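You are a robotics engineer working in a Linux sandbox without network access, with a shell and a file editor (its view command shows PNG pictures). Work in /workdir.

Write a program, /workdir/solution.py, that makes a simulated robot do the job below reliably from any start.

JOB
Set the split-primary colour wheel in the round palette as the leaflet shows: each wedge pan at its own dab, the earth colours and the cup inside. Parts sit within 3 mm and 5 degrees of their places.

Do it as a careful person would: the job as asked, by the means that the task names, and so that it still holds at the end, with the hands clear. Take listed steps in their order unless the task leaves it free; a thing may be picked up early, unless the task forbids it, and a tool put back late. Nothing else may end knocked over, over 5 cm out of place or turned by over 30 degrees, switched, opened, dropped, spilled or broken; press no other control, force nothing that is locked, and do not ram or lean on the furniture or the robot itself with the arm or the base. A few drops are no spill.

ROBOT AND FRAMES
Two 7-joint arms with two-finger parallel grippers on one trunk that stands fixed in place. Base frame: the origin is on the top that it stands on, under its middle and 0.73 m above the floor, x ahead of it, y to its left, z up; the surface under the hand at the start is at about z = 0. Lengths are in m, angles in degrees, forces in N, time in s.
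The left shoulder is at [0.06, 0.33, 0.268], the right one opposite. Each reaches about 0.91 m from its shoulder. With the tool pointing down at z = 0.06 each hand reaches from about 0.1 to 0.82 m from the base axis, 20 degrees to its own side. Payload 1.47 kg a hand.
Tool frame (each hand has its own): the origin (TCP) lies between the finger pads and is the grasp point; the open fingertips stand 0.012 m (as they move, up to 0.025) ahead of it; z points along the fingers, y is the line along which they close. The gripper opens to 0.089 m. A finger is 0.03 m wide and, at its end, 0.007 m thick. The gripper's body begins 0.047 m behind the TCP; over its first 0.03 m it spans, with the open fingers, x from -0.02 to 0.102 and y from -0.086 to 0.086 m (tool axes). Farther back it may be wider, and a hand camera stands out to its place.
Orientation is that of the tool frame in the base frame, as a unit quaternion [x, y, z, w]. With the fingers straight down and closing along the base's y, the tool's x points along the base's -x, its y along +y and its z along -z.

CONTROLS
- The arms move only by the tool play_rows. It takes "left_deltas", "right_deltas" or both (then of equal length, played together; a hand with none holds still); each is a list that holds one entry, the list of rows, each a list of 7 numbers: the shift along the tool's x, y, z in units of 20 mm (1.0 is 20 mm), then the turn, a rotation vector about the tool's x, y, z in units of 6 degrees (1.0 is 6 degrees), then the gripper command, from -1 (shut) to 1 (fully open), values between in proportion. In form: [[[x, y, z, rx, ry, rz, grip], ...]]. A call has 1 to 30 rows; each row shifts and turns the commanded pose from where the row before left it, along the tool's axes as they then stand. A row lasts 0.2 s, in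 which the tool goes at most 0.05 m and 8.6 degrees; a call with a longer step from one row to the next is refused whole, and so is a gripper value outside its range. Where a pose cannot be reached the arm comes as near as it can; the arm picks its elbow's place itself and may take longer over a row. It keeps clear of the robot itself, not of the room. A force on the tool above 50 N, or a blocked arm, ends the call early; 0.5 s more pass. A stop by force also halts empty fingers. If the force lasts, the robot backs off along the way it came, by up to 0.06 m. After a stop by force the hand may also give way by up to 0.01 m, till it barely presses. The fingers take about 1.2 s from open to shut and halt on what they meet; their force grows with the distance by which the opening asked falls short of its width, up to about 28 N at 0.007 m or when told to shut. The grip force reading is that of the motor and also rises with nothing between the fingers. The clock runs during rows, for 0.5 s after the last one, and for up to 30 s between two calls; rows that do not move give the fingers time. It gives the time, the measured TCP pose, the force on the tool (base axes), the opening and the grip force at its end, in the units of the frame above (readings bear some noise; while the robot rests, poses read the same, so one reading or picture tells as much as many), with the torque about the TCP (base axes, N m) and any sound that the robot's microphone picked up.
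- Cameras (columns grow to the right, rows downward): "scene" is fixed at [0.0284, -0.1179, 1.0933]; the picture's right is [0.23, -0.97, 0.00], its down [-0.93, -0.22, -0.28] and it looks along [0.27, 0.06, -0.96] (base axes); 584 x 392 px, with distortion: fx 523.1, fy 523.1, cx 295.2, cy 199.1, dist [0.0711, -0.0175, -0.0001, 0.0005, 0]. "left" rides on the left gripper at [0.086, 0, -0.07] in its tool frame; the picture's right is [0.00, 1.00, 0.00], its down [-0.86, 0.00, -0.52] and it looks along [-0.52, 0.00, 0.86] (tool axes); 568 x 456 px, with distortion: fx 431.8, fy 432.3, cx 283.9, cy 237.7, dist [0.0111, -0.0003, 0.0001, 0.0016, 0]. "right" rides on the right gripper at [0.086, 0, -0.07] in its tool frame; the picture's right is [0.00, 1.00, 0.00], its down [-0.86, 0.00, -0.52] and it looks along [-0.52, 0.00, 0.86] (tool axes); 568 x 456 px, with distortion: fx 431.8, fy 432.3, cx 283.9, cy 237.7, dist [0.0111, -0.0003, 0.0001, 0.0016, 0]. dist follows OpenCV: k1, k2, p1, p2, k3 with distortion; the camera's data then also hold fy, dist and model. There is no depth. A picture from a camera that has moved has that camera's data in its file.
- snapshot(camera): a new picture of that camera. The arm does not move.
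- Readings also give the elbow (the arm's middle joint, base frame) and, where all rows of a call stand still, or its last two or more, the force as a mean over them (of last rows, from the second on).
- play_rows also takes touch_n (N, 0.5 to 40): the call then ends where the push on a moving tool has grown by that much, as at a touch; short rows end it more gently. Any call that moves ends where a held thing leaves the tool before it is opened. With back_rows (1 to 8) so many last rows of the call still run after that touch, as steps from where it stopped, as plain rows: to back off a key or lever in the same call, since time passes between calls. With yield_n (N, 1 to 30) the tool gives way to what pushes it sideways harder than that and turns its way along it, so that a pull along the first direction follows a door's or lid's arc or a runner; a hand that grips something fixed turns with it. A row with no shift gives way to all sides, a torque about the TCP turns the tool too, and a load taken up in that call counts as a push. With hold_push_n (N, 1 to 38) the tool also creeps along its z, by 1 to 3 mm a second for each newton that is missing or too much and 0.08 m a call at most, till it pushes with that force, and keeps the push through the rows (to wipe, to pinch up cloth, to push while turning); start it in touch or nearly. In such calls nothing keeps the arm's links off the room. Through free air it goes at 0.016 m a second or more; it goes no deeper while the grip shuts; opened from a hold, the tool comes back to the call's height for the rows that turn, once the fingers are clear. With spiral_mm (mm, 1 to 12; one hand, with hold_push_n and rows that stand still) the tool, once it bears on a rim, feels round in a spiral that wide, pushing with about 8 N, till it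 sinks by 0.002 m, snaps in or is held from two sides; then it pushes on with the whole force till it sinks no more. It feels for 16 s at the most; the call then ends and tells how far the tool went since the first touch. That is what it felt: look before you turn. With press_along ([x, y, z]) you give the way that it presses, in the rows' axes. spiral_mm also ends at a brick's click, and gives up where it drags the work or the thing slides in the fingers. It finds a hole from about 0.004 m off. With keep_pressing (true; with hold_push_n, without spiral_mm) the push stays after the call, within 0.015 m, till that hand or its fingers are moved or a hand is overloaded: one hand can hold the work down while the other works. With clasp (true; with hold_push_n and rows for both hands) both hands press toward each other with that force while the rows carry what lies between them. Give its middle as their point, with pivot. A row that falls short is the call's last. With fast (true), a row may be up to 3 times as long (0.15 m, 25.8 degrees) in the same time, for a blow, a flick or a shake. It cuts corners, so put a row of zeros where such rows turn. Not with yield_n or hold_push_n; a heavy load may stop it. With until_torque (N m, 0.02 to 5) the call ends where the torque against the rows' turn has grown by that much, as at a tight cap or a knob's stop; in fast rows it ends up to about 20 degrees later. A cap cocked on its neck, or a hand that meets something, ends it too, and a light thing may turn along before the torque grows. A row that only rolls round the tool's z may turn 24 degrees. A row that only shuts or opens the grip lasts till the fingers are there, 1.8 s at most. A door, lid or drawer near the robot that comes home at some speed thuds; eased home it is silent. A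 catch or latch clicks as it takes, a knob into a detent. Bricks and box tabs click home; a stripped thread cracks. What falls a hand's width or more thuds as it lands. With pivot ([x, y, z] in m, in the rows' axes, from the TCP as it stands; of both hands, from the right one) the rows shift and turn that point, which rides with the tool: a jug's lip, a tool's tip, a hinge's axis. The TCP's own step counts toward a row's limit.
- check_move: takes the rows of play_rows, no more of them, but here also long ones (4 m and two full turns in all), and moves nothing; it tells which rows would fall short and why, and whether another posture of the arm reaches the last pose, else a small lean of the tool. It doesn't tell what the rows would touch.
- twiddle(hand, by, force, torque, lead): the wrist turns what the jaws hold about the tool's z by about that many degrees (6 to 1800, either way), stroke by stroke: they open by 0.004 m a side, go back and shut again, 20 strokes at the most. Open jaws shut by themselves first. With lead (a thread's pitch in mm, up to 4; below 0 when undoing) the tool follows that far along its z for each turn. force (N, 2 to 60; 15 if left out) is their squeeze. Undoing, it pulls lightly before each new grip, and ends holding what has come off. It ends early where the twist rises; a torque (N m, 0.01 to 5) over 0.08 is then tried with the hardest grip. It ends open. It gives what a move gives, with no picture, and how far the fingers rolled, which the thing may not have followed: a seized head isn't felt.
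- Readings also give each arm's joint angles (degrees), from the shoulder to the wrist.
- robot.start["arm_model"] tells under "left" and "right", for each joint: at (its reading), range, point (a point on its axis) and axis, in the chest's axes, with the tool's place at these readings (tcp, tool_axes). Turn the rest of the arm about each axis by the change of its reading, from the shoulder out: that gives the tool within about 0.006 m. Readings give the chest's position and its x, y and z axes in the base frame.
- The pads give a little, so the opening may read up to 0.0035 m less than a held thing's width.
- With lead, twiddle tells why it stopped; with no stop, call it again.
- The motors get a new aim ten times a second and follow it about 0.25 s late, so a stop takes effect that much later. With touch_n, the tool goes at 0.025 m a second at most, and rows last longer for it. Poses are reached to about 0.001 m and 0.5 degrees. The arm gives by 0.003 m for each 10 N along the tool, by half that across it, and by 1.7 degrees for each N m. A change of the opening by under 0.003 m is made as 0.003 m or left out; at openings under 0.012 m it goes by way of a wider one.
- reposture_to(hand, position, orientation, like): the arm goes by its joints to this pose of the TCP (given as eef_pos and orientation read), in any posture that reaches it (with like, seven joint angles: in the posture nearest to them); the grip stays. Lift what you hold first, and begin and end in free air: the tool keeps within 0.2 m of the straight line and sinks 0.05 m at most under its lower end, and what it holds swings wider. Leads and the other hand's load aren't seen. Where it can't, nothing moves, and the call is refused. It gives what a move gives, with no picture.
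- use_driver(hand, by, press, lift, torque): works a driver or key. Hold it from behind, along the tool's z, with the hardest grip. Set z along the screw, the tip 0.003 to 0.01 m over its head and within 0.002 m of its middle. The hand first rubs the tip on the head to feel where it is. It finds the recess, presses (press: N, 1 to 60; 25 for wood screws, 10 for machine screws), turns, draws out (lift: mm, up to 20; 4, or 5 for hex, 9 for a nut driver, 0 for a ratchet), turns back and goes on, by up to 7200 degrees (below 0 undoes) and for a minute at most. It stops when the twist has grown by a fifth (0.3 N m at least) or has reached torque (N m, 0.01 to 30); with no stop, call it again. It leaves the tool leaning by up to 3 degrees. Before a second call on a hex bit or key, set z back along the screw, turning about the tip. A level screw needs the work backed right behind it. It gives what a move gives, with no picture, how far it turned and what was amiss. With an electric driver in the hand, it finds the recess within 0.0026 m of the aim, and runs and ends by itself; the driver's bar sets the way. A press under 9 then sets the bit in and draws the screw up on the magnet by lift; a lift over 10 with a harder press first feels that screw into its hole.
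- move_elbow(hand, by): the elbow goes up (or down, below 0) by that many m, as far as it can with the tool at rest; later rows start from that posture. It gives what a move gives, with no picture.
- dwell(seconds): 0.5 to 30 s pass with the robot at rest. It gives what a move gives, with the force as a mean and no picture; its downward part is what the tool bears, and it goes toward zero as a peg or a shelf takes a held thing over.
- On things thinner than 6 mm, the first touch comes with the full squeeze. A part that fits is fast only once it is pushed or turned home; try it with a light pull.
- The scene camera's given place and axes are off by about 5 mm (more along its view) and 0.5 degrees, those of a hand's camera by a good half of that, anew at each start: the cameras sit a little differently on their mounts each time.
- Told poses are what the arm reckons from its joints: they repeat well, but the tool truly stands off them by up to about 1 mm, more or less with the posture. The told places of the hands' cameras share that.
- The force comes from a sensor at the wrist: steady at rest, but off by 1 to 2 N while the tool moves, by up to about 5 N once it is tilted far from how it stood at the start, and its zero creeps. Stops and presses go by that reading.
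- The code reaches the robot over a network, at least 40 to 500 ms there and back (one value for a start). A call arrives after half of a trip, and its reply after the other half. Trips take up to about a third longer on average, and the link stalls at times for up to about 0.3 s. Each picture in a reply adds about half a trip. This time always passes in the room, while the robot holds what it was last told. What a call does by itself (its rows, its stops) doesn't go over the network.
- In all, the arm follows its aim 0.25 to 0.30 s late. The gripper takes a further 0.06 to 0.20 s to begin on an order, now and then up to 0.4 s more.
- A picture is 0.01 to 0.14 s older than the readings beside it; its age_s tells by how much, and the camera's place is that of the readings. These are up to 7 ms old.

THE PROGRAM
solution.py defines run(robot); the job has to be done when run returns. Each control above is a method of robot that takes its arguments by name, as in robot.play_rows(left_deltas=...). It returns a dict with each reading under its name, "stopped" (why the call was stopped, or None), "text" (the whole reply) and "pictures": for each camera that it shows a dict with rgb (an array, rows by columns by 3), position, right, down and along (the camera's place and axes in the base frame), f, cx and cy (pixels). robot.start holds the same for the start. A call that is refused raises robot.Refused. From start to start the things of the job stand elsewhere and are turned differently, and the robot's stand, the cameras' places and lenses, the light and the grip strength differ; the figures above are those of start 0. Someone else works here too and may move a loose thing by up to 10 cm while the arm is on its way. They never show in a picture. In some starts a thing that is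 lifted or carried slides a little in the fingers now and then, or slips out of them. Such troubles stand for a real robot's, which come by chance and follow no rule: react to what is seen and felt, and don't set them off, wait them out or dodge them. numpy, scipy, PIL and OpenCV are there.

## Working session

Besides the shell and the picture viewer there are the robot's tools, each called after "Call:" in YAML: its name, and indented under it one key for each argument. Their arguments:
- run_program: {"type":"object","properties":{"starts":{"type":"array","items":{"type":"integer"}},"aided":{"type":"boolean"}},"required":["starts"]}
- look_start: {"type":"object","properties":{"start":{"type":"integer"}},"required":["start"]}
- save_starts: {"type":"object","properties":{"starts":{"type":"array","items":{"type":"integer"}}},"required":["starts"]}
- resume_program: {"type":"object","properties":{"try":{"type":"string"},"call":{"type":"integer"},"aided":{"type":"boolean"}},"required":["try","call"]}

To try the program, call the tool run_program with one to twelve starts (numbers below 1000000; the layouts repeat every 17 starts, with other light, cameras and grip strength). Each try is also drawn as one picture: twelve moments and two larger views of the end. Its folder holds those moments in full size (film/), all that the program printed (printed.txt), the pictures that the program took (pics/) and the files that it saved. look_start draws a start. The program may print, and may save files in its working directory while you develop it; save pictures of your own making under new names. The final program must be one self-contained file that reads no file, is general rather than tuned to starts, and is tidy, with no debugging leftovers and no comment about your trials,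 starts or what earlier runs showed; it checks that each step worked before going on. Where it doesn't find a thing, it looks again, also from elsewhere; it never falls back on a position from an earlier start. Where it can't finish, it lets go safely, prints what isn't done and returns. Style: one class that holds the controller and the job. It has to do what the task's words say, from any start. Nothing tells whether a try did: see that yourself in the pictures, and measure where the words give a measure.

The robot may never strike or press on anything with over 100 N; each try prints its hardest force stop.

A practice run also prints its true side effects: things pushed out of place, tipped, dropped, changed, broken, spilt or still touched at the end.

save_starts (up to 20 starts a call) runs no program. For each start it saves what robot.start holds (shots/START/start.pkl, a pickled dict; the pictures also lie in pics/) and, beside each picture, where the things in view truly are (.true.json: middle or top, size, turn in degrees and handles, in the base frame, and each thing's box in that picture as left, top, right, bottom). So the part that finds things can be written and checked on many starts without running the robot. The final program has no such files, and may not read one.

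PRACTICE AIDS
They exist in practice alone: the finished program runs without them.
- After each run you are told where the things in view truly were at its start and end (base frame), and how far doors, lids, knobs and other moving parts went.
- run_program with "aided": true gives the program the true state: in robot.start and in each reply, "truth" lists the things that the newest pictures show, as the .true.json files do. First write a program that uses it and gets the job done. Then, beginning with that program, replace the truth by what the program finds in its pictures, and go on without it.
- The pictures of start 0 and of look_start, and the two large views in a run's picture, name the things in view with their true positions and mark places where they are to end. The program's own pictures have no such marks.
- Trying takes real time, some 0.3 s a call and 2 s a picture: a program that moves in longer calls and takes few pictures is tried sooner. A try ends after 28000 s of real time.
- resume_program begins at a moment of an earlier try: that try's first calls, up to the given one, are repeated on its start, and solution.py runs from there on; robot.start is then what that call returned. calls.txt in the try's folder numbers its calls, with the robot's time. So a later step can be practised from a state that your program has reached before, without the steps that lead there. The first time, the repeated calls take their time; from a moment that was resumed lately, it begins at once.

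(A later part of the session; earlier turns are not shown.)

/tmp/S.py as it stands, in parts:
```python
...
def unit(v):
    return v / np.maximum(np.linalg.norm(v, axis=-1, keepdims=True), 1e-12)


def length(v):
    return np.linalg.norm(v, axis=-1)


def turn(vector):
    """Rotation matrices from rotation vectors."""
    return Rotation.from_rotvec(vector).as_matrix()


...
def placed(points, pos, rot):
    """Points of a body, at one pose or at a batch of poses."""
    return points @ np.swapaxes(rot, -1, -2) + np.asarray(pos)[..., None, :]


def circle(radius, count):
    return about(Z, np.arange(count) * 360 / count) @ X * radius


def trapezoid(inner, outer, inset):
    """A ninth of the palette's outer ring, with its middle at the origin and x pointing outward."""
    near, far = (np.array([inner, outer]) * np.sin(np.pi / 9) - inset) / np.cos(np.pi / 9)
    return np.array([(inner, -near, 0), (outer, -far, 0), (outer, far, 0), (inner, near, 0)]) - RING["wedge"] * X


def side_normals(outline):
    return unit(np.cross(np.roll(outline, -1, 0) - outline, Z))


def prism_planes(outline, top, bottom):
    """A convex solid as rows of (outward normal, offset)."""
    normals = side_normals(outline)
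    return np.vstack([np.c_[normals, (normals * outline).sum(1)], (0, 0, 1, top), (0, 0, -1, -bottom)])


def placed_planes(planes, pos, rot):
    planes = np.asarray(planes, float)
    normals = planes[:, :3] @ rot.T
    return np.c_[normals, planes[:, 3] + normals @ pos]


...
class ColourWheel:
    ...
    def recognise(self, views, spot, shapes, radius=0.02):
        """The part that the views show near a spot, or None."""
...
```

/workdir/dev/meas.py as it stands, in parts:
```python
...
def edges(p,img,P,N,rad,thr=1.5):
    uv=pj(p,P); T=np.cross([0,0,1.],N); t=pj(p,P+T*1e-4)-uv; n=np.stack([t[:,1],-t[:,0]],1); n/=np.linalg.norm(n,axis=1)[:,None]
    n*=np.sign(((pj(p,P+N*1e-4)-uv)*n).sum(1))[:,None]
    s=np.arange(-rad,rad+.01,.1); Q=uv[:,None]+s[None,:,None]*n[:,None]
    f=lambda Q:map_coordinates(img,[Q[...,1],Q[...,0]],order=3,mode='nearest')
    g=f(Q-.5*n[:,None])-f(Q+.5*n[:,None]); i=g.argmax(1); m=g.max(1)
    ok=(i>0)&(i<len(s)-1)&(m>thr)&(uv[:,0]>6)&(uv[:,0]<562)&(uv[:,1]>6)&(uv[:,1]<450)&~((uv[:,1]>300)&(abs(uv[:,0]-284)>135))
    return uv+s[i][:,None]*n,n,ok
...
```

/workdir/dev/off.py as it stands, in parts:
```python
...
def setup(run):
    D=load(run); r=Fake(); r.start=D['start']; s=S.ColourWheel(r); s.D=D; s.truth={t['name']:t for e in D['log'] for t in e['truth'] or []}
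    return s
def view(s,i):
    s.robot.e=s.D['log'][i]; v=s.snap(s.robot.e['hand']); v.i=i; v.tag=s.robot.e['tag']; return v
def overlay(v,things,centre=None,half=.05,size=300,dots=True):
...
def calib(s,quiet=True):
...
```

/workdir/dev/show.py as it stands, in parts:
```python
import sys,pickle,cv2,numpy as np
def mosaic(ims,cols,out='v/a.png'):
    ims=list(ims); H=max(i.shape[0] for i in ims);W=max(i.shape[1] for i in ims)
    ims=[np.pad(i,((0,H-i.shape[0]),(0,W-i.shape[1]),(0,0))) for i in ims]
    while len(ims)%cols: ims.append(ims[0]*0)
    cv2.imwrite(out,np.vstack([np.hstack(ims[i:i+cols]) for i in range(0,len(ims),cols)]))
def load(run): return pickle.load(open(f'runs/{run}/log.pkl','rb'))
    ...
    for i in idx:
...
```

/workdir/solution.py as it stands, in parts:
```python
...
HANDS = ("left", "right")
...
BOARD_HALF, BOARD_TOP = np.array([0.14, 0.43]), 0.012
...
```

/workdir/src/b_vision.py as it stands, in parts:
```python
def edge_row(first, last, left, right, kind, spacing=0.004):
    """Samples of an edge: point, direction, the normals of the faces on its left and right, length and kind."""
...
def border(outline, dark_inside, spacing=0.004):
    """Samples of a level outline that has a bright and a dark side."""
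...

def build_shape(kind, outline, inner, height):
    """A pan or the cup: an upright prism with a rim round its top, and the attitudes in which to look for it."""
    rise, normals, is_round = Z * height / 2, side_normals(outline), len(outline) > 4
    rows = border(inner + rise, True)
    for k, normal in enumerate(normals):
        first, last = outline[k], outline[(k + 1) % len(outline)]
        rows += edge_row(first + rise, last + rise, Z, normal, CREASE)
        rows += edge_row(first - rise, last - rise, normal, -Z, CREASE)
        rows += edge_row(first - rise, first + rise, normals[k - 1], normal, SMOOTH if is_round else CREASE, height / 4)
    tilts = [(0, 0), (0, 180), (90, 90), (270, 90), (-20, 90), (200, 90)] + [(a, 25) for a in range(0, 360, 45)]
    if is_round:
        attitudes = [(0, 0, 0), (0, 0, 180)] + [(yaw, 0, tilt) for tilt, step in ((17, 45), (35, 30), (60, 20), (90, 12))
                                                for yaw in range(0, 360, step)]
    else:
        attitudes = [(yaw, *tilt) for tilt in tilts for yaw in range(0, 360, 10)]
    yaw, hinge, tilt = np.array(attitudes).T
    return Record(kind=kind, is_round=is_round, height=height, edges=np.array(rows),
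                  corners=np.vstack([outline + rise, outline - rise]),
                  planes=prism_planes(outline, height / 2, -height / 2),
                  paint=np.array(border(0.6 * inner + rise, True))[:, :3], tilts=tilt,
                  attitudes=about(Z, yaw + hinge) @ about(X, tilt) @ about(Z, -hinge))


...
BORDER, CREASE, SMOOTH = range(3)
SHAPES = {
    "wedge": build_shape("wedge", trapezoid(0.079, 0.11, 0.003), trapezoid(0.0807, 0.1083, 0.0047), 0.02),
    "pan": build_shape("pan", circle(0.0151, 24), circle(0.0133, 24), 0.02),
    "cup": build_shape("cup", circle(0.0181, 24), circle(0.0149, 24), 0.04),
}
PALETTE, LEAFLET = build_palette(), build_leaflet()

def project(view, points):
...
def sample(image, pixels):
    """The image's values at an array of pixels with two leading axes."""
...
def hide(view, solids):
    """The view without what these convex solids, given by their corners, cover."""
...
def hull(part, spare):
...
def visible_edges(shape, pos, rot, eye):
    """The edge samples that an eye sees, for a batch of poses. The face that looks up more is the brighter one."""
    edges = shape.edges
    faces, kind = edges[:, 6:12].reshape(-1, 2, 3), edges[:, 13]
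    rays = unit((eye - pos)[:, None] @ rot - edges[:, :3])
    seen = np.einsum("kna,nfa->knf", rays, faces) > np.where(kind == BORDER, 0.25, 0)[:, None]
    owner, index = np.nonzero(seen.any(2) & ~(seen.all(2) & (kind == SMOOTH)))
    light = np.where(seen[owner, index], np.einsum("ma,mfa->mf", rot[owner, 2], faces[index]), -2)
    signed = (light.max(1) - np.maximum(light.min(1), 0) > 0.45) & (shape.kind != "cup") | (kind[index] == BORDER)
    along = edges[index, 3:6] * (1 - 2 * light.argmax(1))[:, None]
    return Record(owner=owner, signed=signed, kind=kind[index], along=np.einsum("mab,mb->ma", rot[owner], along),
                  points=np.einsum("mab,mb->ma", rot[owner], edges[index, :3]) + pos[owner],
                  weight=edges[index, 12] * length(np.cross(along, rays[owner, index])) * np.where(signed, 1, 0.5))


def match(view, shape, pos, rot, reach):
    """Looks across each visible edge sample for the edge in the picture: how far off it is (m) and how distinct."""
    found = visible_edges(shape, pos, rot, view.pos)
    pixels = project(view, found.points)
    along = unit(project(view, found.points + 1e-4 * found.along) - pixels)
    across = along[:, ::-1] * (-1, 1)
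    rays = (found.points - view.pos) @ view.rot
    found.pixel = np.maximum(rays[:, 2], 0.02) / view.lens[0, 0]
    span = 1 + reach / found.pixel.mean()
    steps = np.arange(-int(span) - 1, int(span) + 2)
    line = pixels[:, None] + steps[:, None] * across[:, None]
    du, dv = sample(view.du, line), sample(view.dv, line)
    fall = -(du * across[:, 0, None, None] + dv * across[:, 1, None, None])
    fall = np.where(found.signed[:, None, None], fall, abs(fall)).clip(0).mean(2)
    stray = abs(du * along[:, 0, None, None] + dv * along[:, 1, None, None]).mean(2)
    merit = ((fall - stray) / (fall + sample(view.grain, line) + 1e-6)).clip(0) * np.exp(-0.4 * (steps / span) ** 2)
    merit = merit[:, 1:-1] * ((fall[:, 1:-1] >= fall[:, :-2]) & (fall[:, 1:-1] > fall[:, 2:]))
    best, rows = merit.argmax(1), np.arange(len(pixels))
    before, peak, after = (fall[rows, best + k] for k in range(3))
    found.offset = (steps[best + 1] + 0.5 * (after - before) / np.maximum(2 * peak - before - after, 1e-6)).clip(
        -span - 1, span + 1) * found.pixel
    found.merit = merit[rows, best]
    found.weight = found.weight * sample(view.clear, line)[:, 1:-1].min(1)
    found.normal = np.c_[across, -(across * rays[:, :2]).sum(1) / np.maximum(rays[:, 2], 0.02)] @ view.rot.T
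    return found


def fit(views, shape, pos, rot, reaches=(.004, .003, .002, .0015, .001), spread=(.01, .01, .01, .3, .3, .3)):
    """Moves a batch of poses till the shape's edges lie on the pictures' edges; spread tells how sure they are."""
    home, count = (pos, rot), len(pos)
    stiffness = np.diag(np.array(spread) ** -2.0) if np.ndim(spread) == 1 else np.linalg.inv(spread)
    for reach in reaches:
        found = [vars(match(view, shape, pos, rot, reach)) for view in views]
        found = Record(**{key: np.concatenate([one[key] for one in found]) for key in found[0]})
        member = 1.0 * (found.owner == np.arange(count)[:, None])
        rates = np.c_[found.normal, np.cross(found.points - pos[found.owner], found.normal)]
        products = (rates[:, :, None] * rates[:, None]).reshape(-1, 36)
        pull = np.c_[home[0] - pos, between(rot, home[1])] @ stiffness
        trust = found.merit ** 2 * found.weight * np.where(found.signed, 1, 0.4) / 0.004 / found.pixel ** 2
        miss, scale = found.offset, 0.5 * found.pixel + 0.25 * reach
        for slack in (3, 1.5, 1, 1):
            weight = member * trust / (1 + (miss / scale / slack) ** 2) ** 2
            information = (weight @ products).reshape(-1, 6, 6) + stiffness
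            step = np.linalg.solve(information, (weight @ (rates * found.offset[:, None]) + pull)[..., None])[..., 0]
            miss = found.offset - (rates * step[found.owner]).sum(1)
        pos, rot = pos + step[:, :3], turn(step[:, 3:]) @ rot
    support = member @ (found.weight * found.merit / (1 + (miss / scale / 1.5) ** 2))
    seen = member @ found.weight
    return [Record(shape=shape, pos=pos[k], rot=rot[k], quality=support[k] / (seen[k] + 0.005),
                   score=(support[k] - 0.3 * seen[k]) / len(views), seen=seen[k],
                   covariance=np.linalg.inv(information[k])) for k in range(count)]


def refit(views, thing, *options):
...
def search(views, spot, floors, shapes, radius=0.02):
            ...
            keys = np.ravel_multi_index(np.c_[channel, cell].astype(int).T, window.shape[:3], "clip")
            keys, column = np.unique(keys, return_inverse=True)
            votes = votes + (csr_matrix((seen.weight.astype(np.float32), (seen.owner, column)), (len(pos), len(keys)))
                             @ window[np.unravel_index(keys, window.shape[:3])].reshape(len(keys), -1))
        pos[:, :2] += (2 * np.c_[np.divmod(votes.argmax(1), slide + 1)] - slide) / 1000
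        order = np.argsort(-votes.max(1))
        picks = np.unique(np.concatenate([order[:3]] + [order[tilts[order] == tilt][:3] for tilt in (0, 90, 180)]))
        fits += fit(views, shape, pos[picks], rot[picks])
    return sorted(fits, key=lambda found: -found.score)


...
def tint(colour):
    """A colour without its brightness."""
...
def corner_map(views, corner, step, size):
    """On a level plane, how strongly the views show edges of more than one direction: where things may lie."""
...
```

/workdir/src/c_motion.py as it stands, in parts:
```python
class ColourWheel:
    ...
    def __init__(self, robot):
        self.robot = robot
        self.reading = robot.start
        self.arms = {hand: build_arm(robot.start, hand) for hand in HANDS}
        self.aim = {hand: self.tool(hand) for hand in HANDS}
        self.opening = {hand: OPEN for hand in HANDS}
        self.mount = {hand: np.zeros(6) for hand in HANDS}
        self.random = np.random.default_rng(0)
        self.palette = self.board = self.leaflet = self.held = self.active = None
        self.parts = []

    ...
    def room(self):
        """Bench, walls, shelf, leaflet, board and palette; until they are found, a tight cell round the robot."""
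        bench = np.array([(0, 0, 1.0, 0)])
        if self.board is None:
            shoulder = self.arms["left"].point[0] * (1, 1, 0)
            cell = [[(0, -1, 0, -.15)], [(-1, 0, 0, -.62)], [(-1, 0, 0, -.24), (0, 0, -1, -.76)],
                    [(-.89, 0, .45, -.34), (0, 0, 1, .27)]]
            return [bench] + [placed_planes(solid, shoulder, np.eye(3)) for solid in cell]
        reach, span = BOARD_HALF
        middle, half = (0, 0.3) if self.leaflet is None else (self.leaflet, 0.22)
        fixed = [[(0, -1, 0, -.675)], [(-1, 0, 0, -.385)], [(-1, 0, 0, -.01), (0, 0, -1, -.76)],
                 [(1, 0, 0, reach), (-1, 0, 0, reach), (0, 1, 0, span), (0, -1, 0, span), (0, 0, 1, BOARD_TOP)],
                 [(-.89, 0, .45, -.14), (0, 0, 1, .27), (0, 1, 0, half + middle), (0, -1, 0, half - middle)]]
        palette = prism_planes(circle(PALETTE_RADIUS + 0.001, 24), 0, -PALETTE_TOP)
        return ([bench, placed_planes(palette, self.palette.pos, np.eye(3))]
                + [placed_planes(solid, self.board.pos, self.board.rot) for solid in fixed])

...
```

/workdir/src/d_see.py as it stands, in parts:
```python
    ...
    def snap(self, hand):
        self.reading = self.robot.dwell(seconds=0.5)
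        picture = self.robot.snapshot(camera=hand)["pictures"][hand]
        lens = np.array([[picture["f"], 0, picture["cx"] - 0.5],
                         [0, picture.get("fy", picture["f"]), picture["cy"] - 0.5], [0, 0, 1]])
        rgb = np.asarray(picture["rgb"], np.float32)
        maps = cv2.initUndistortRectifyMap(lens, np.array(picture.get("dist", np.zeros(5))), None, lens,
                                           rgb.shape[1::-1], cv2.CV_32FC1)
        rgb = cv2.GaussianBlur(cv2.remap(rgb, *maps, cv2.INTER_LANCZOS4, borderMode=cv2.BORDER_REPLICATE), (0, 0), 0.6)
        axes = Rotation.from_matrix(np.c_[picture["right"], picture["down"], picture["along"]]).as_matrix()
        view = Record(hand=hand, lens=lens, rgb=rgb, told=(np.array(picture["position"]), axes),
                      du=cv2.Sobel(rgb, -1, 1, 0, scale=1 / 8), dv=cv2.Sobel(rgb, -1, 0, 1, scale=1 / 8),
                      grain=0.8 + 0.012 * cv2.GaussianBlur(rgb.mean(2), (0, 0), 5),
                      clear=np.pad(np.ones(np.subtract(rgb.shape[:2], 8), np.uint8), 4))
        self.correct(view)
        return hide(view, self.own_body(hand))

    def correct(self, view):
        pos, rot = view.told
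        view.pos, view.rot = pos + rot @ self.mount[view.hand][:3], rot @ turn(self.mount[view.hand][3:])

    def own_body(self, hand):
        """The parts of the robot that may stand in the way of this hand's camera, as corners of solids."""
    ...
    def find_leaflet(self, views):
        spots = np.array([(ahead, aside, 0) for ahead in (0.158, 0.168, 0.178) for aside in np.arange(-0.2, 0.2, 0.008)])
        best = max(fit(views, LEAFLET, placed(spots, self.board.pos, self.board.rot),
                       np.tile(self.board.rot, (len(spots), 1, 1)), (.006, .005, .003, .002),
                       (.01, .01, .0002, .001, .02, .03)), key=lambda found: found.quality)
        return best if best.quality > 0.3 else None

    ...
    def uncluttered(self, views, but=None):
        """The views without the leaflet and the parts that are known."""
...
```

View /workdir/v/a.png

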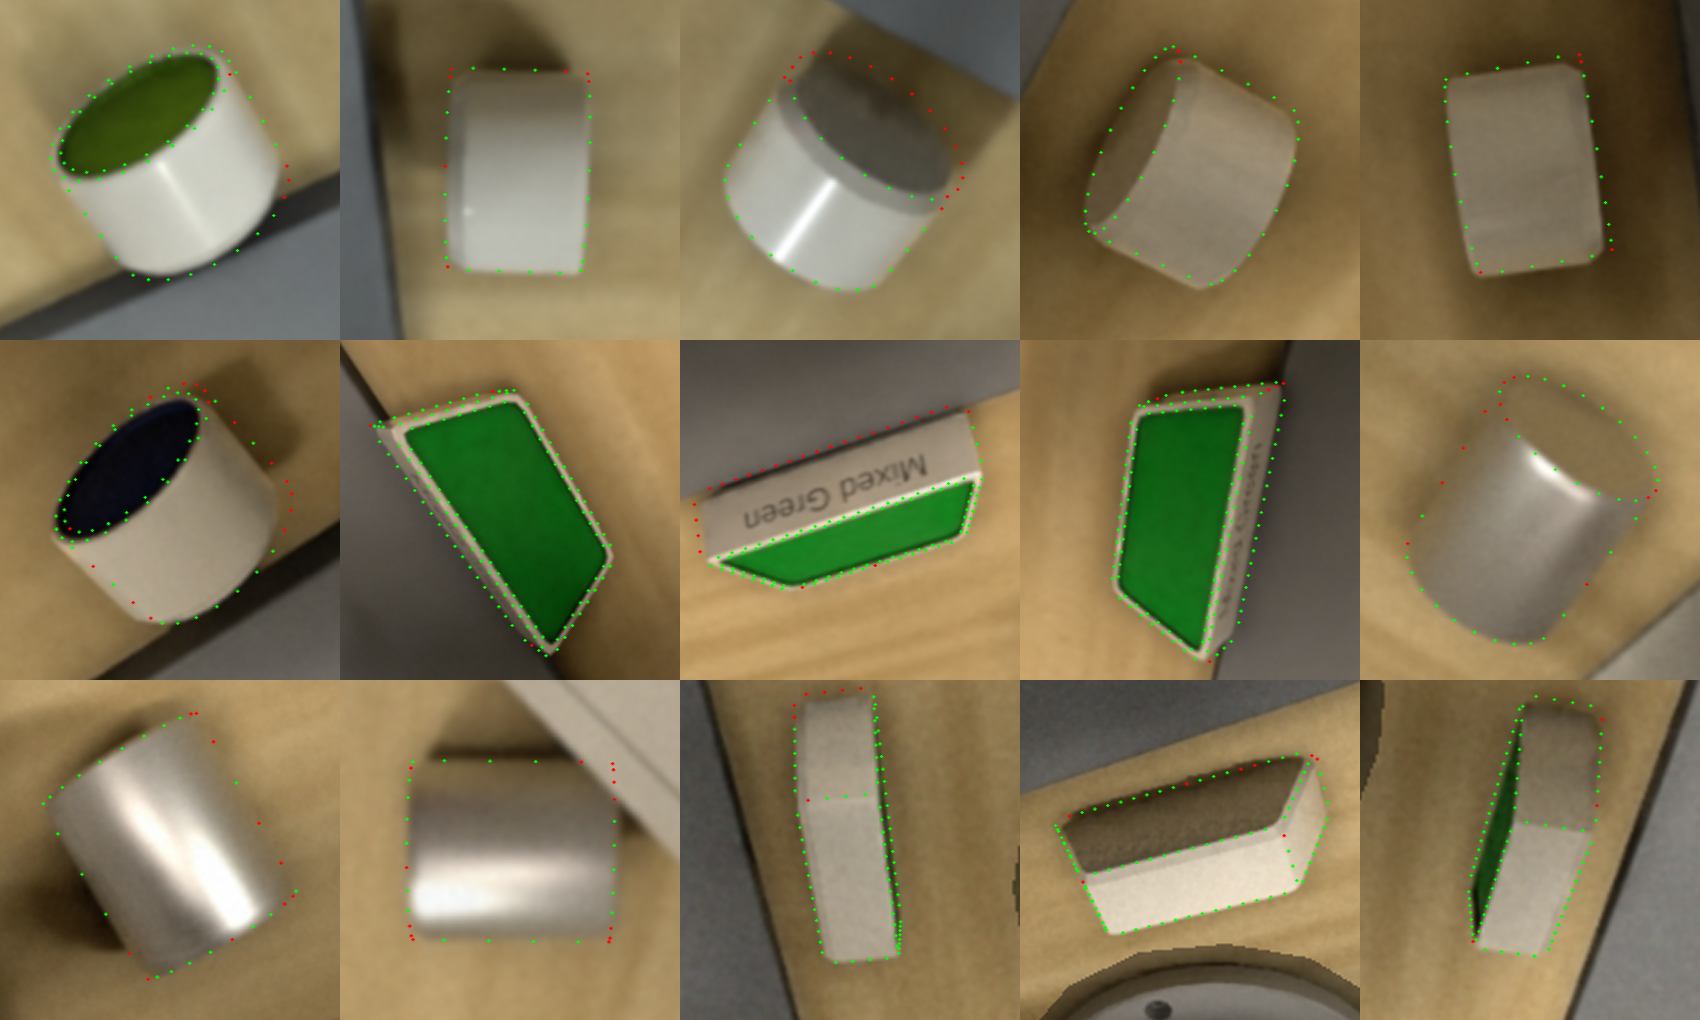

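```bash
cd /workdir && python - <<'E'
p='src/b_vision.py'; s=open(p).read()
a=s.index('def build_shape'); b=s.index('    tilts = [(0, 0)')
s=s[:a]+'''def build_shape(kind, section, height, rim, chamfer):
    """A pan or the cup, from its outline at a given inset, with the attitudes in which to look for it."""
    rise = Z * height / 2
    top, knee, foot = section(0) + rise, section(0) - rise + 0.003 * Z, section(chamfer) - rise
    normals, is_round = side_normals(top), len(top) > 4
    rows = border(section(rim) + rise, True)
    for k, normal in enumerate(normals):
        after, bevel = (k + 1) % len(top), unit(0.003 * normal - chamfer * Z)
        rows += edge_row(top[k], top[after], Z, normal, CREASE)
        rows += edge_row(knee[k], knee[after], normal, bevel, SMOOTH)
        rows += edge_row(foot[k], foot[after], bevel, -Z, CREASE)
        rows += edge_row(knee[k], top[k], normals[k - 1], normal, SMOOTH if is_round else CREASE, height / 5)
'''+s[b:]
s=s.replace('''corners=np.vstack([outline + rise, outline - rise]),
                  planes=prism_planes(outline, height / 2, -height / 2),
                  paint=np.array(border(0.6 * inner + rise, True))[:, :3], tilts=tilt,''','''corners=np.vstack([top, top - 2 * rise]), planes=prism_planes(top, height / 2, -height / 2),
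                  paint=np.array(border(section(0.008) + rise, True))[:, :3], tilts=tilt,''')
a=s.index('SHAPES = {'); b=s.index('PALETTE, LEAFLET')
s=s[:a]+'''SHAPES = {
    "wedge": build_shape("wedge", lambda inset: trapezoid(.079 + inset, .11 - inset, .003 + inset), .02, .0017, .0012),
    "pan": build_shape("pan", lambda inset: circle(.0151 - inset, 24), .02, .0017, .0012),
    "cup": build_shape("cup", lambda inset: circle(.0181 - inset, 24), .04, .003, .0012),
}
'''+s[b:]
a=s.index('    steps = np.arange(-int(span) - 1'); b=s.index('    found.normal =')
s=s[:a]+'''    steps = np.arange(-int(span) - 3, int(span) + 4)
    line = pixels[:, None] + steps[:, None] * across[:, None]
    du, dv = sample(view.du, line), sample(view.dv, line)
    fall, stray = (-(du * way[:, :1, None] + dv * way[:, 1:, None]) for way in np.float32([across, along]))
    fall = length(np.where(found.signed[:, None, None], fall.clip(0), fall))
    contrast = (fall[:, 3:-3] - (fall[:, :-6] + fall[:, 6:]) / 2).clip(0) / (sample(view.grain, line)[:, 3:-3] + 1e-6)
    merit = (contrast / (contrast + 1) * (1 - length(stray) / (fall + 1e-6))[:, 3:-3].clip(0)
             * (fall[:, 3:-3] >= fall[:, 2:-4]) * (fall[:, 3:-3] > fall[:, 4:-2]))
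    best, rows = (merit * np.exp(-0.4 * (steps[3:-3] / span) ** 2)).argmax(1), np.arange(len(pixels))
    before, peak, after = (fall[rows, best + k] for k in (2, 3, 4))
    fraction = (0.5 * (after - before) / np.maximum(2 * peak - before - after, 1e-6)).clip(-1, 1)
    found.offset = (steps[best + 3] + fraction) * found.pixel
    found.merit, found.contrast = merit[rows, best], contrast[rows, best]
    found.weight = found.weight * sample(view.clear, line)[:, 2:-2].min(1)
'''+s[b:]
s=s.replace("(1 + (miss / scale / 1.5) ** 2))\n    seen","(1 + (miss / scale / 2) ** 4))\n    seen").replace("return Record(owner=owner,","return Record(index=index, owner=owner,")
open(p,'w').write(s)
E
cat > t3.py <<'E'
from dev.off import *
from collections import defaultdict
A=defaultdict(list)
for run in RUNS:
    s=setup(run); calib(s)
    for tag in sorted({e['tag'] for e in s.D['log'] if e['tag'].startswith('close')}):
        V=[view(s,i) for i,e in enumerate(s.D['log']) if e['tag']==tag]
        t=s.truth[tag[6:]]; c=np.array(t['centre']); kind='wedge' if 'wedge' in tag else 'cup' if 'cup' in tag else 'pan'
        f=s.recognise(V,c,[S.SHAPES[kind]])
        if t['tilt']>80 or kind=='cup': print(tag[6:18],f.quality.round(2),((f.pos-c)*1e3).round(1),np.degrees(np.arccos(f.rot[2,2])).round(),t['tilt'],round(f.score*1e3),[round(g.score*1e3) for g in s.fits if g.rot[:,2]@f.rot[:,2]<.7][:1])
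        if t['tilt']==0:
            f.rot=S.turn(np.cross(f.rot[:,2],S.Z))@f.rot; f.pos[2]=c[2]; f=S.refit(V,f,(.002,.001,.001),(.01,.01,1e-6,1e-5,1e-5,.1))
        for v in V:
            m=S.match(v,f.shape,f.pos[None],f.rot[None],.001); E=f.shape.edges[m.index]; ok=(m.merit>.5)&(m.weight>0)&(abs(E[:,5])<.1)
            out=S.unit(np.cross(E[:,3:6],S.Z)); out*=np.sign((out*E[:,:3]).sum(1))[:,None]; n=m.normal@f.rot
            for e,o,nn,off in zip(E[ok],out[ok],n[ok],m.offset[ok]): A[kind,round(e[2],3),int(e[13]),t['tilt']>0].append((nn@o,nn[2],off*1e3))
for k in sorted(A):
    a=np.array(A[k]); x=np.linalg.solve(a[:,:2].T@a[:,:2]+np.eye(2),a[:,:2].T@a[:,2]); print(*k,len(a),'out,up',x.round(2),(a[:,2]-a[:,:2]@x).std().round(2))
E
python t3.py
```

```text
red sienna r 0.58 [-0.6  0.2 -0.2] 94.0 90 31 [30]
steel dipper 0.69 [ 0.3  1.  -0.4] 1.0 0 73 [55]
sap green ro 0.73 [-0.6 -1.  -0.3] 91.0 90 48 [35]
steel dipper 0.68 [-1.1 -1.9 -0.8] 0.0 0 72 [53]
red sienna r 0.62 [-0.1  0.4  0.2] 92.0 90 42 [35]
sap green ro 0.72 [ 0.1  1.3 -0.1] 92.0 90 51 [39]
steel dipper 0.7 [0.4 0.6 0.3] 2.0 0 77 [26]
indigo round 0.68 [-0.  -0.5 -0.1] 90.0 90 42 [23]
raw umber ro 0.73 [-0.3  1.3 -0.5] 91.0 90 48 [39]
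steel dipper 0.74 [ 0.2 -0.2 -0.6] 0.0 0 82 [31]
steel dipper 0.71 [0.8 0.5 0. ] 2.0 0 77 [31]
steel dipper 0.73 [ 1.   0.3 -0.2] 1.0 0 80 [25]
mixed green  0.74 [ 0.5 -0.2 -0.6] 92.0 90 83 [76]
steel dipper 0.4 [-0.6 -0.1  0.8] 87.0 90 11 [-12]
sap green ro 0.7 [-0.2  0.1 -0.3] 92.0 90 45 [37]
steel dipper 0.69 [ 0.2 -2.7 -1.5] 1.0 0 74 [26]
cup -0.02 1 False 15 out,up [ 0.24 -0.18] 0.55
cup -0.02 1 True 17 out,up [1.17 0.03] 0.46
cup -0.017 2 False 24 out,up [ 0.11 -0.31] 0.3
cup -0.017 2 True 1 out,up [ 0.49 -0.16] 0.0
cup 0.02 0 False 167 out,up [ 0.05 -0.09] 0.21
cup 0.02 0 True 12 out,up [0.27 0.14] 0.29
cup 0.02 1 False 144 out,up [-0.09 -0.16] 0.32
cup 0.02 1 True 14 out,up [-0.13 -0.43] 0.63
pan -0.01 1 False 67 out,up [-0.21  0.37] 0.14
pan -0.01 1 True 310 out,up [-0.29  0.28] 0.45
pan -0.007 2 False 55 out,up [-0.13 -0.2 ] 0.18
pan -0.007 2 True 59 out,up [-0.14 -0.05] 0.32
pan 0.01 0 False 312 out,up [0.06 0.04] 0.09
pan 0.01 0 True 379 out,up [ 0.06 -0.23] 0.27
pan 0.01 1 False 312 out,up [-0.06 -0.08] 0.17
pan 0.01 1 True 438 out,up [-0.25 -0.05] 0.57
wedge -0.01 1 False 52 out,up [0.  0.5] 0.22
wedge -0.01 1 True 287 out,up [-0.26  0.24] 0.52
wedge -0.007 2 False 51 out,up [-0.21 -0.35] 0.28
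wedge -0.007 2 True 209 out,up [-0.18 -0.71] 0.32
wedge 0.01 0 False 215 out,up [-0.12  0.16] 0.11
wedge 0.01 0 True 1032 out,up [-0.06  0.05] 0.15
wedge 0.01 1 False 235 out,up [-0.07 -0.14] 0.14
wedge 0.01 1 True 1219 out,up [-0.01  0.03] 0.34
```

```bash
cd /workdir && python - <<'E'
p='src/b_vision.py'; s=open(p).read()
s=s.replace("- rise + 0.003 * Z","- rise + 0.0025 * Z").replace("unit(0.003 * normal","unit(0.0025 * normal").replace(".02, .0017, .0012",".02, .0017, .0015").replace(".04, .003, .0012",".04, .003, .001")
s=s.replace('''    return sorted(fits, key=lambda found: -found.score)
''','''    for found in fits:
        found.score += paint_evidence(views, found)
    return sorted(fits, key=lambda found: -found.score)


def face_colour(view, part, end=1):
    """The colour of a part's top (or bottom) against the board's grey, and how squarely the view shows that face."""
    pixels = project(view, placed(part.shape.paint * (1, 1, end), part.pos, part.rot))[None]
    clear = sample(view.clear, pixels)[0] > 0
    if clear.mean() < 0.5:
        return np.ones(3), 0
    colour = (np.median(sample(view.rgb, pixels)[0, clear], 0) + 2) / view.grey
    return colour, max(0, end * unit(view.pos - part.pos) @ part.rot[:, 2] - 0.15)


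def paint_evidence(views, part):
    """Speaks for a pose that has paint on the pan's top, and against one that has it on its bottom."""
    if part.shape.kind == "cup":
        return 0
    total = 0
    for view in views:
        for end, least in ((1, -0.3 if part.shape.is_round else -1), (-1, 0)):
            colour, facing = face_colour(view, part, end)
            total += end * np.sqrt(facing) * np.clip((0.58 - colour.min() / colour.max()) / 0.12, least, 1)
    return total / len(views) * (0.02 if part.shape.is_round else 0.04)
''')
open(p,'w').write(s)
p='src/d_see.py'; s=open(p).read()
s=s.replace('''        self.correct(view)
        return hide(view, self.own_body(hand))

    def correct(self, view):
        pos, rot = view.told
        view.pos, view.rot = pos + rot @ self.mount[view.hand][:3], rot @ turn(self.mount[view.hand][3:])
''','''        return self.correct(hide(self.correct(view), self.own_body(hand)))

    def correct(self, view):
        """Gives a view its camera's true pose and the colour that the board's grey has in it."""
        pos, rot = view.told
        view.pos, view.rot = pos + rot @ self.mount[view.hand][:3], rot @ turn(self.mount[view.hand][3:])
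        if self.board:
            grid = np.mgrid[-.9:.9:20j, -.95:.95:60j, 1:2].reshape(3, -1).T * np.r_[BOARD_HALF, BOARD_TOP]
            pixels = project(view, placed(grid[length(grid) > 0.14], self.board.pos, self.board.rot))[None]
            colours = sample(view.rgb, pixels)[sample(view.clear, pixels) > 0]
            if len(colours) > 40:
                self.grey[view.hand] = np.median(colours, 0) + 2
        view.grey = self.grey[view.hand]
        return view
''')
s=s.replace("for ahead in (0.158, 0.168, 0.178) for aside in np.arange(-0.2, 0.2, 0.008)]","for ahead in (0.165, 0.177) for aside in np.arange(-0.15, 0.15, 0.01)]")
open(p,'w').write(s)
p='src/c_motion.py'; s=open(p).read()
s=s.replace("        self.random =","        self.grey = {hand: np.full(3, 110.0) for hand in HANDS}\n        self.random =")
s=s.replace('''        middle, half = (0, 0.3) if self.leaflet is None else (self.leaflet, 0.22)
''','').replace('''(0, 0, 1, BOARD_TOP)],
                 [(-.89, 0, .45, -.14), (0, 0, 1, .27), (0, 1, 0, half + middle), (0, -1, 0, half - middle)]]
''','''(0, 0, 1, BOARD_TOP)]]
        if self.leaflet:
            leaflet = placed_planes(LEAFLET.planes, self.leaflet.pos, self.leaflet.rot)
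        else:
            leaflet = placed_planes(LEAFLET.planes + np.outer((-.14, 0, .1, .1), (0, 0, 0, 1)),
                                    self.board.pos, self.board.rot)
''').replace("return ([bench, placed_planes(palette","return ([bench, leaflet, placed_planes(palette")
open(p,'w').write(s)
E
cat > t2.py <<'E'
from dev.off import *
ims=[];maps=[];C=[]
for run in RUNS[int(sys.argv[1]):int(sys.argv[2])]:
    s=setup(run); calib(s); t0=time.time()
    V=[view(s,i) for i,e in enumerate(s.D['log']) if e['tag'] in('home','pal','survey')]
    l=s.leaflet=s.find_leaflet(V); print(run,'leaflet',l.quality.round(2),l.pos-s.board.pos,round(time.time()-t0,1),'tint sd',[np.std([S.tint(v.grey) for v in V if v.hand==h],0).max().round(3).item() for h in S.HANDS])
    V=[S.hide(v,[np.vstack([s.palette.pos+S.circle(.129,32)-z*S.Z for z in(0,.015)])]) for v in s.uncluttered(V)]
    corner=s.board.pos+(-.3,-.62,.022); M=S.corner_map(V,corner,.002,(315,620)); maps.append(cv2.applyColorMap((M*500).clip(0,255).astype('u1'),2)); got={}; junk=[]
    for k in range(24):
        ij=np.unravel_index(M.argmax(),M.shape); val=M.max(); spot=corner+np.r_[ij,0]*.002
        f=s.recognise(V,spot,S.SHAPES.values(),.04); cv2.circle(M,(int(ij[1]),int(ij[0])),10,0,-1)
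        if f is None: continue
        n,t=min(s.truth.items(),key=lambda a:S.length(a[1]['centre']-f.pos)); d=S.length(t['centre']-f.pos)*1e3; tilt=np.degrees(np.arccos(f.rot[2,2].clip(-1,1)))
        real=d<8 and n not in got and f.shape.kind in n
        if real:
            got[n]=(val,f.quality,f.score); C+=[(n,run,t['tilt'],*S.face_colour(v,f)) for v in s.used]
        else: junk.append((val,f.quality,f.score))
        if real and (d>3 or abs(tilt-t['tilt'])>6 or f.quality<.5) or not real and f.score>.015:
            print('  ',k,n[:14] if real else '-',f'seed {val:.3f} {f.shape.kind} q {f.quality:.2f} s {f.score*1e3:.0f} d {d:.1f} tilt {tilt:.0f}/{t["tilt"]}')
            ims+=[overlay(v,[f],f.pos,size=150) for v in (s.used*3)[:3]]
        if real: cv2.fillConvexPoly(M,cv2.convexHull(((S.hull(f,.016)-corner)[:,1::-1]/.002).astype('i4')),0); V=[S.hide(v,[S.hull(f,.003)]) for v in V]
    print('  ',len(got),'min',np.min(list(got.values()),0),'junk max',np.max(junk,0),round(time.time()-t0))
mosaic(ims,9); mosaic(maps[::2],2,'v/b.png'); pickle.dump(C,open('/tmp/C.pkl','wb'))
E
python t2.py 0 8
```

```text
007_start0 leaflet 0.71 [0.178 0.009 0.   ] 2.5 tint sd [0.002, 0.001]
   16 - seed 0.327 wedge q 0.41 s 19 d 21.8 tilt 162/90
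   19 - seed 0.296 wedge q 0.51 s 44 d 85.1 tilt 97/28
   16 min [0.313 0.545 0.03 ] junk max [0.44  0.505 0.044] 25
007_start6 leaflet 0.69 [ 0.17  -0.077  0.   ] 2.4 tint sd [0.004, 0.002]
   17 - seed 0.325 wedge q 0.43 s 21 d 52.2 tilt 107/0
   18 - seed 0.325 wedge q 0.45 s 19 d 29.8 tilt 106/0
   16 min [0.334 0.555 0.047] junk max [0.34  0.452 0.021] 26
008_start1 leaflet 0.64 [ 0.175 -0.073  0.   ] 2.2 tint sd [0.003, 0.002]
   14 - seed 0.352 wedge q 0.44 s 20 d 18.0 tilt 160/90
   15 - seed 0.340 wedge q 0.43 s 21 d 68.3 tilt 106/0
   18 - seed 0.324 wedge q 0.58 s 37 d 32.2 tilt 107/0
   21 - seed 0.312 wedge q 0.48 s 26 d 71.2 tilt 90/0
   16 min [0.337 0.571 0.035] junk max [0.352 0.576 0.037] 24
008_start2 leaflet 0.68 [ 0.169 -0.021  0.   ] 2.3 tint sd [0.004, 0.002]
   2 - seed 0.470 pan q 0.48 s 22 d 9.5 tilt 90/90
   4 yellow ochre r seed 0.455 pan q 0.48 s 50 d 2.1 tilt 1/0
   6 raw umber roun seed 0.430 pan q 0.47 s 19 d 2.8 tilt 90/90
   7 ultramarine we seed 0.416 wedge q 0.50 s 109 d 1.4 tilt 3/0
   19 - seed 0.303 pan q 0.48 s 22 d 9.5 tilt 89/90
   20 - seed 0.297 wedge q 0.47 s 28 d 57.5 tilt 167/0
   23 - seed 0.274 wedge q 0.40 s 18 d 94.6 tilt 72/0
   15 min [0.335 0.471 0.019] junk max [0.47  0.478 0.028] 26
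008_start8 leaflet 0.7 [ 0.174 -0.002  0.   ] 2.2 tint sd [0.007, 0.002]
   14 - seed 0.357 wedge q 0.32 s 15 d 243.6 tilt 90/0
   16 min [0.335 0.558 0.047] junk max [0.357 0.383 0.015] 26
008_start10 leaflet 0.7 [0.177 0.04  0.   ] 2.6 tint sd [0.003, 0.002]
   23 - seed 0.290 wedge q 0.49 s 36 d 82.5 tilt 91/30
   16 min [0.32  0.546 0.045] junk max [0.358 0.494 0.036] 26
008_start11 leaflet 0.71 [ 0.167 -0.     0.   ] 2.4 tint sd [0.002, 0.002]
   9 steel dipper c seed 0.386 cup q 0.45 s 21 d 0.9 tilt 88/90
   13 - seed 0.338 wedge q 0.48 s 38 d 90.5 tilt 101/0
   18 - seed 0.314 wedge q 0.44 s 23 d 58.3 tilt 93/0
   22 - seed 0.289 wedge q 0.38 s 15 d 62.5 tilt 161/0
   16 min [0.316 0.45  0.021] junk max [0.338 0.48  0.038] 26
008_start13 leaflet 0.65 [0.172 0.025 0.   ] 2.4 tint sd [0.003, 0.002]
   16 - seed 0.322 wedge q 0.42 s 21 d 76.0 tilt 92/33
   16 min [0.294 0.554 0.048] junk max [0.36  0.423 0.021] 25
```

View /workdir/v/b.png

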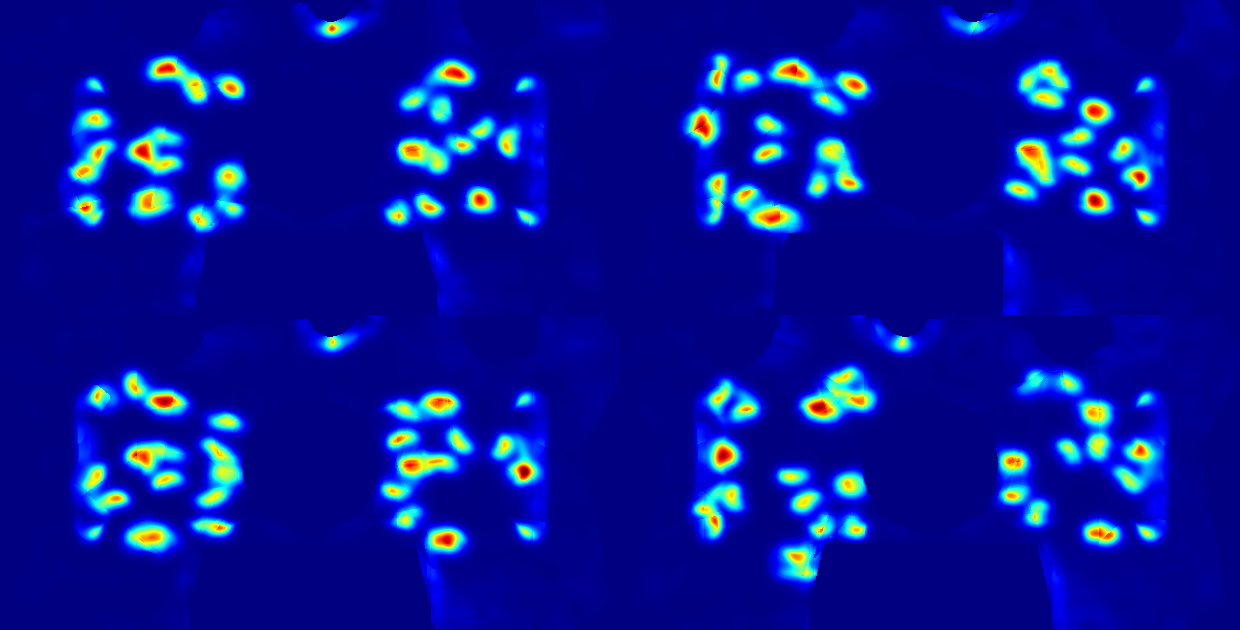

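```bash
cd /workdir && python - <<'E'
import pickle,numpy as np
np.set_printoptions(precision=2,suppress=True,linewidth=190)
C=pickle.load(open('/tmp/C.pkl','rb'))
for n in sorted({c[0] for c in C},key=lambda n:n[-9:]):
    a=np.array([c[3] for c in C if c[0]==n and c[4]>.3 and c[2]<60]); t=a/a.sum(1)[:,None]
    print(n[:14].ljust(14),len(a),(np.median(a,0)*100).round(),'tint',t.min(0),t.max(0),'sum',a.sum(1).min().round(1),a.sum(1).max().round(1),[(c[3]*100).round() for c in C if c[0]==n and c[4]>.1 and c[2]>60][:4])
E
python dev/show.py 008_start1 0.75 1 5 && cp v/a.png v/c1.png; python - <<'E'
import sys; sys.path.insert(0,'/workdir')
from dev.off import *
ims=[]
for run in RUNS:
    s=setup(run); calib(s); V=[view(s,i) for i,e in enumerate(s.D['log'])]; l=s.find_leaflet([v for v in V if v.tag[0]!='c'])
    up=S.unit(np.array([.135,0,.265])); c=l.pos+l.rot@(up*.05-S.Y*.1); g=np.linspace(.05,-.05,200)
    P=c+g[:,None,None]*(l.rot@up)+g[None,:,None]*(l.rot@S.Y); n=np.array([-.89,0,.45])
    v=max(V,key=lambda v:S.sample(v.clear,S.project(v,P)).mean()**3*(S.unit(v.pos-c)@n)/S.length(v.pos-c))
    ims.append((S.sample(v.rgb,S.project(v,P))*1.3).clip(0,255).astype('u1')[:,:,::-1])
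mosaic(ims,8)
E
```

```text
steel dipper c 20 [55. 55. 52.] tint [0.33 0.33 0.31] [0.36 0.35 0.33] sum 1.0 2.7 [array([114.,  99.,  73.], dtype=float32), array([108.,  94.,  67.], dtype=float32), array([114., 100.,  72.], dtype=float32)]
indigo round p 21 [35. 43. 79.] tint [0.19 0.25 0.46] [0.25 0.29 0.56] sum 1.0 1.8 []
yellow ochre r 24 [183. 135.  53.] tint [0.47 0.36 0.11] [0.52 0.37 0.16] sum 3.3 4.4 []
raw umber roun 19 [66. 46. 24.] tint [0.46 0.31 0.13] [0.56 0.34 0.2 ] sum 0.8 1.6 [array([118., 107.,  88.], dtype=float32)]
cool grey roun 24 [114. 119. 120.] tint [0.32 0.34 0.34] [0.33 0.34 0.34] sum 3.0 3.8 []
sap green roun 15 [ 82. 106.  26.] tint [0.37 0.49 0.11] [0.38 0.51 0.14] sum 1.7 2.4 [array([47., 60., 16.], dtype=float32), array([55., 67., 17.], dtype=float32), array([60., 73., 19.], dtype=float32), array([57., 71., 18.], dtype=float32)]
red sienna rou 17 [141.  55.  25.] tint [0.58 0.24 0.09] [0.67 0.26 0.16] sum 1.9 2.6 [array([98., 85., 60.], dtype=float32), array([99., 86., 63.], dtype=float32), array([96., 84., 62.], dtype=float32)]
permanent rose 20 [206.  64. 114.] tint [0.51 0.16 0.29] [0.55 0.19 0.31] sum 3.3 4.1 []
gamboge wedge  24 [220. 148.   4.] tint [0.54 0.38 0.01] [0.6  0.4  0.08] sum 2.9 4.2 []
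lemon yellow w 24 [202. 187.  10.] tint [0.45 0.45 0.01] [0.52 0.48 0.09] sum 3.3 4.6 []
mixed violet w 23 [103.  33. 128.] tint [0.38 0.11 0.48] [0.39 0.14 0.5 ] sum 2.5 3.0 []
phthalo blue w 19 [ 15. 109. 153.] tint [0.04 0.38 0.54] [0.08 0.4  0.57] sum 2.4 3.1 []
mixed orange w 22 [207.  87.  18.] tint [0.61 0.27 0.02] [0.7 0.3 0.1] sum 2.6 3.6 []
ultramarine we 24 [ 33.  37. 166.] tint [0.1  0.11 0.66] [0.17 0.18 0.78] sum 1.5 2.6 []
scarlet wedge  24 [179.  28.  17.] tint [0.74 0.07 0.03] [0.9  0.15 0.11] sum 1.6 2.4 []
mixed green we 20 [ 26. 127.  40.] tint [0.1  0.56 0.16] [0.2  0.72 0.25] sum 1.3 2.3 [array([100.,  86.,  62.], dtype=float32), array([111.,  95.,  68.], dtype=float32)]
```

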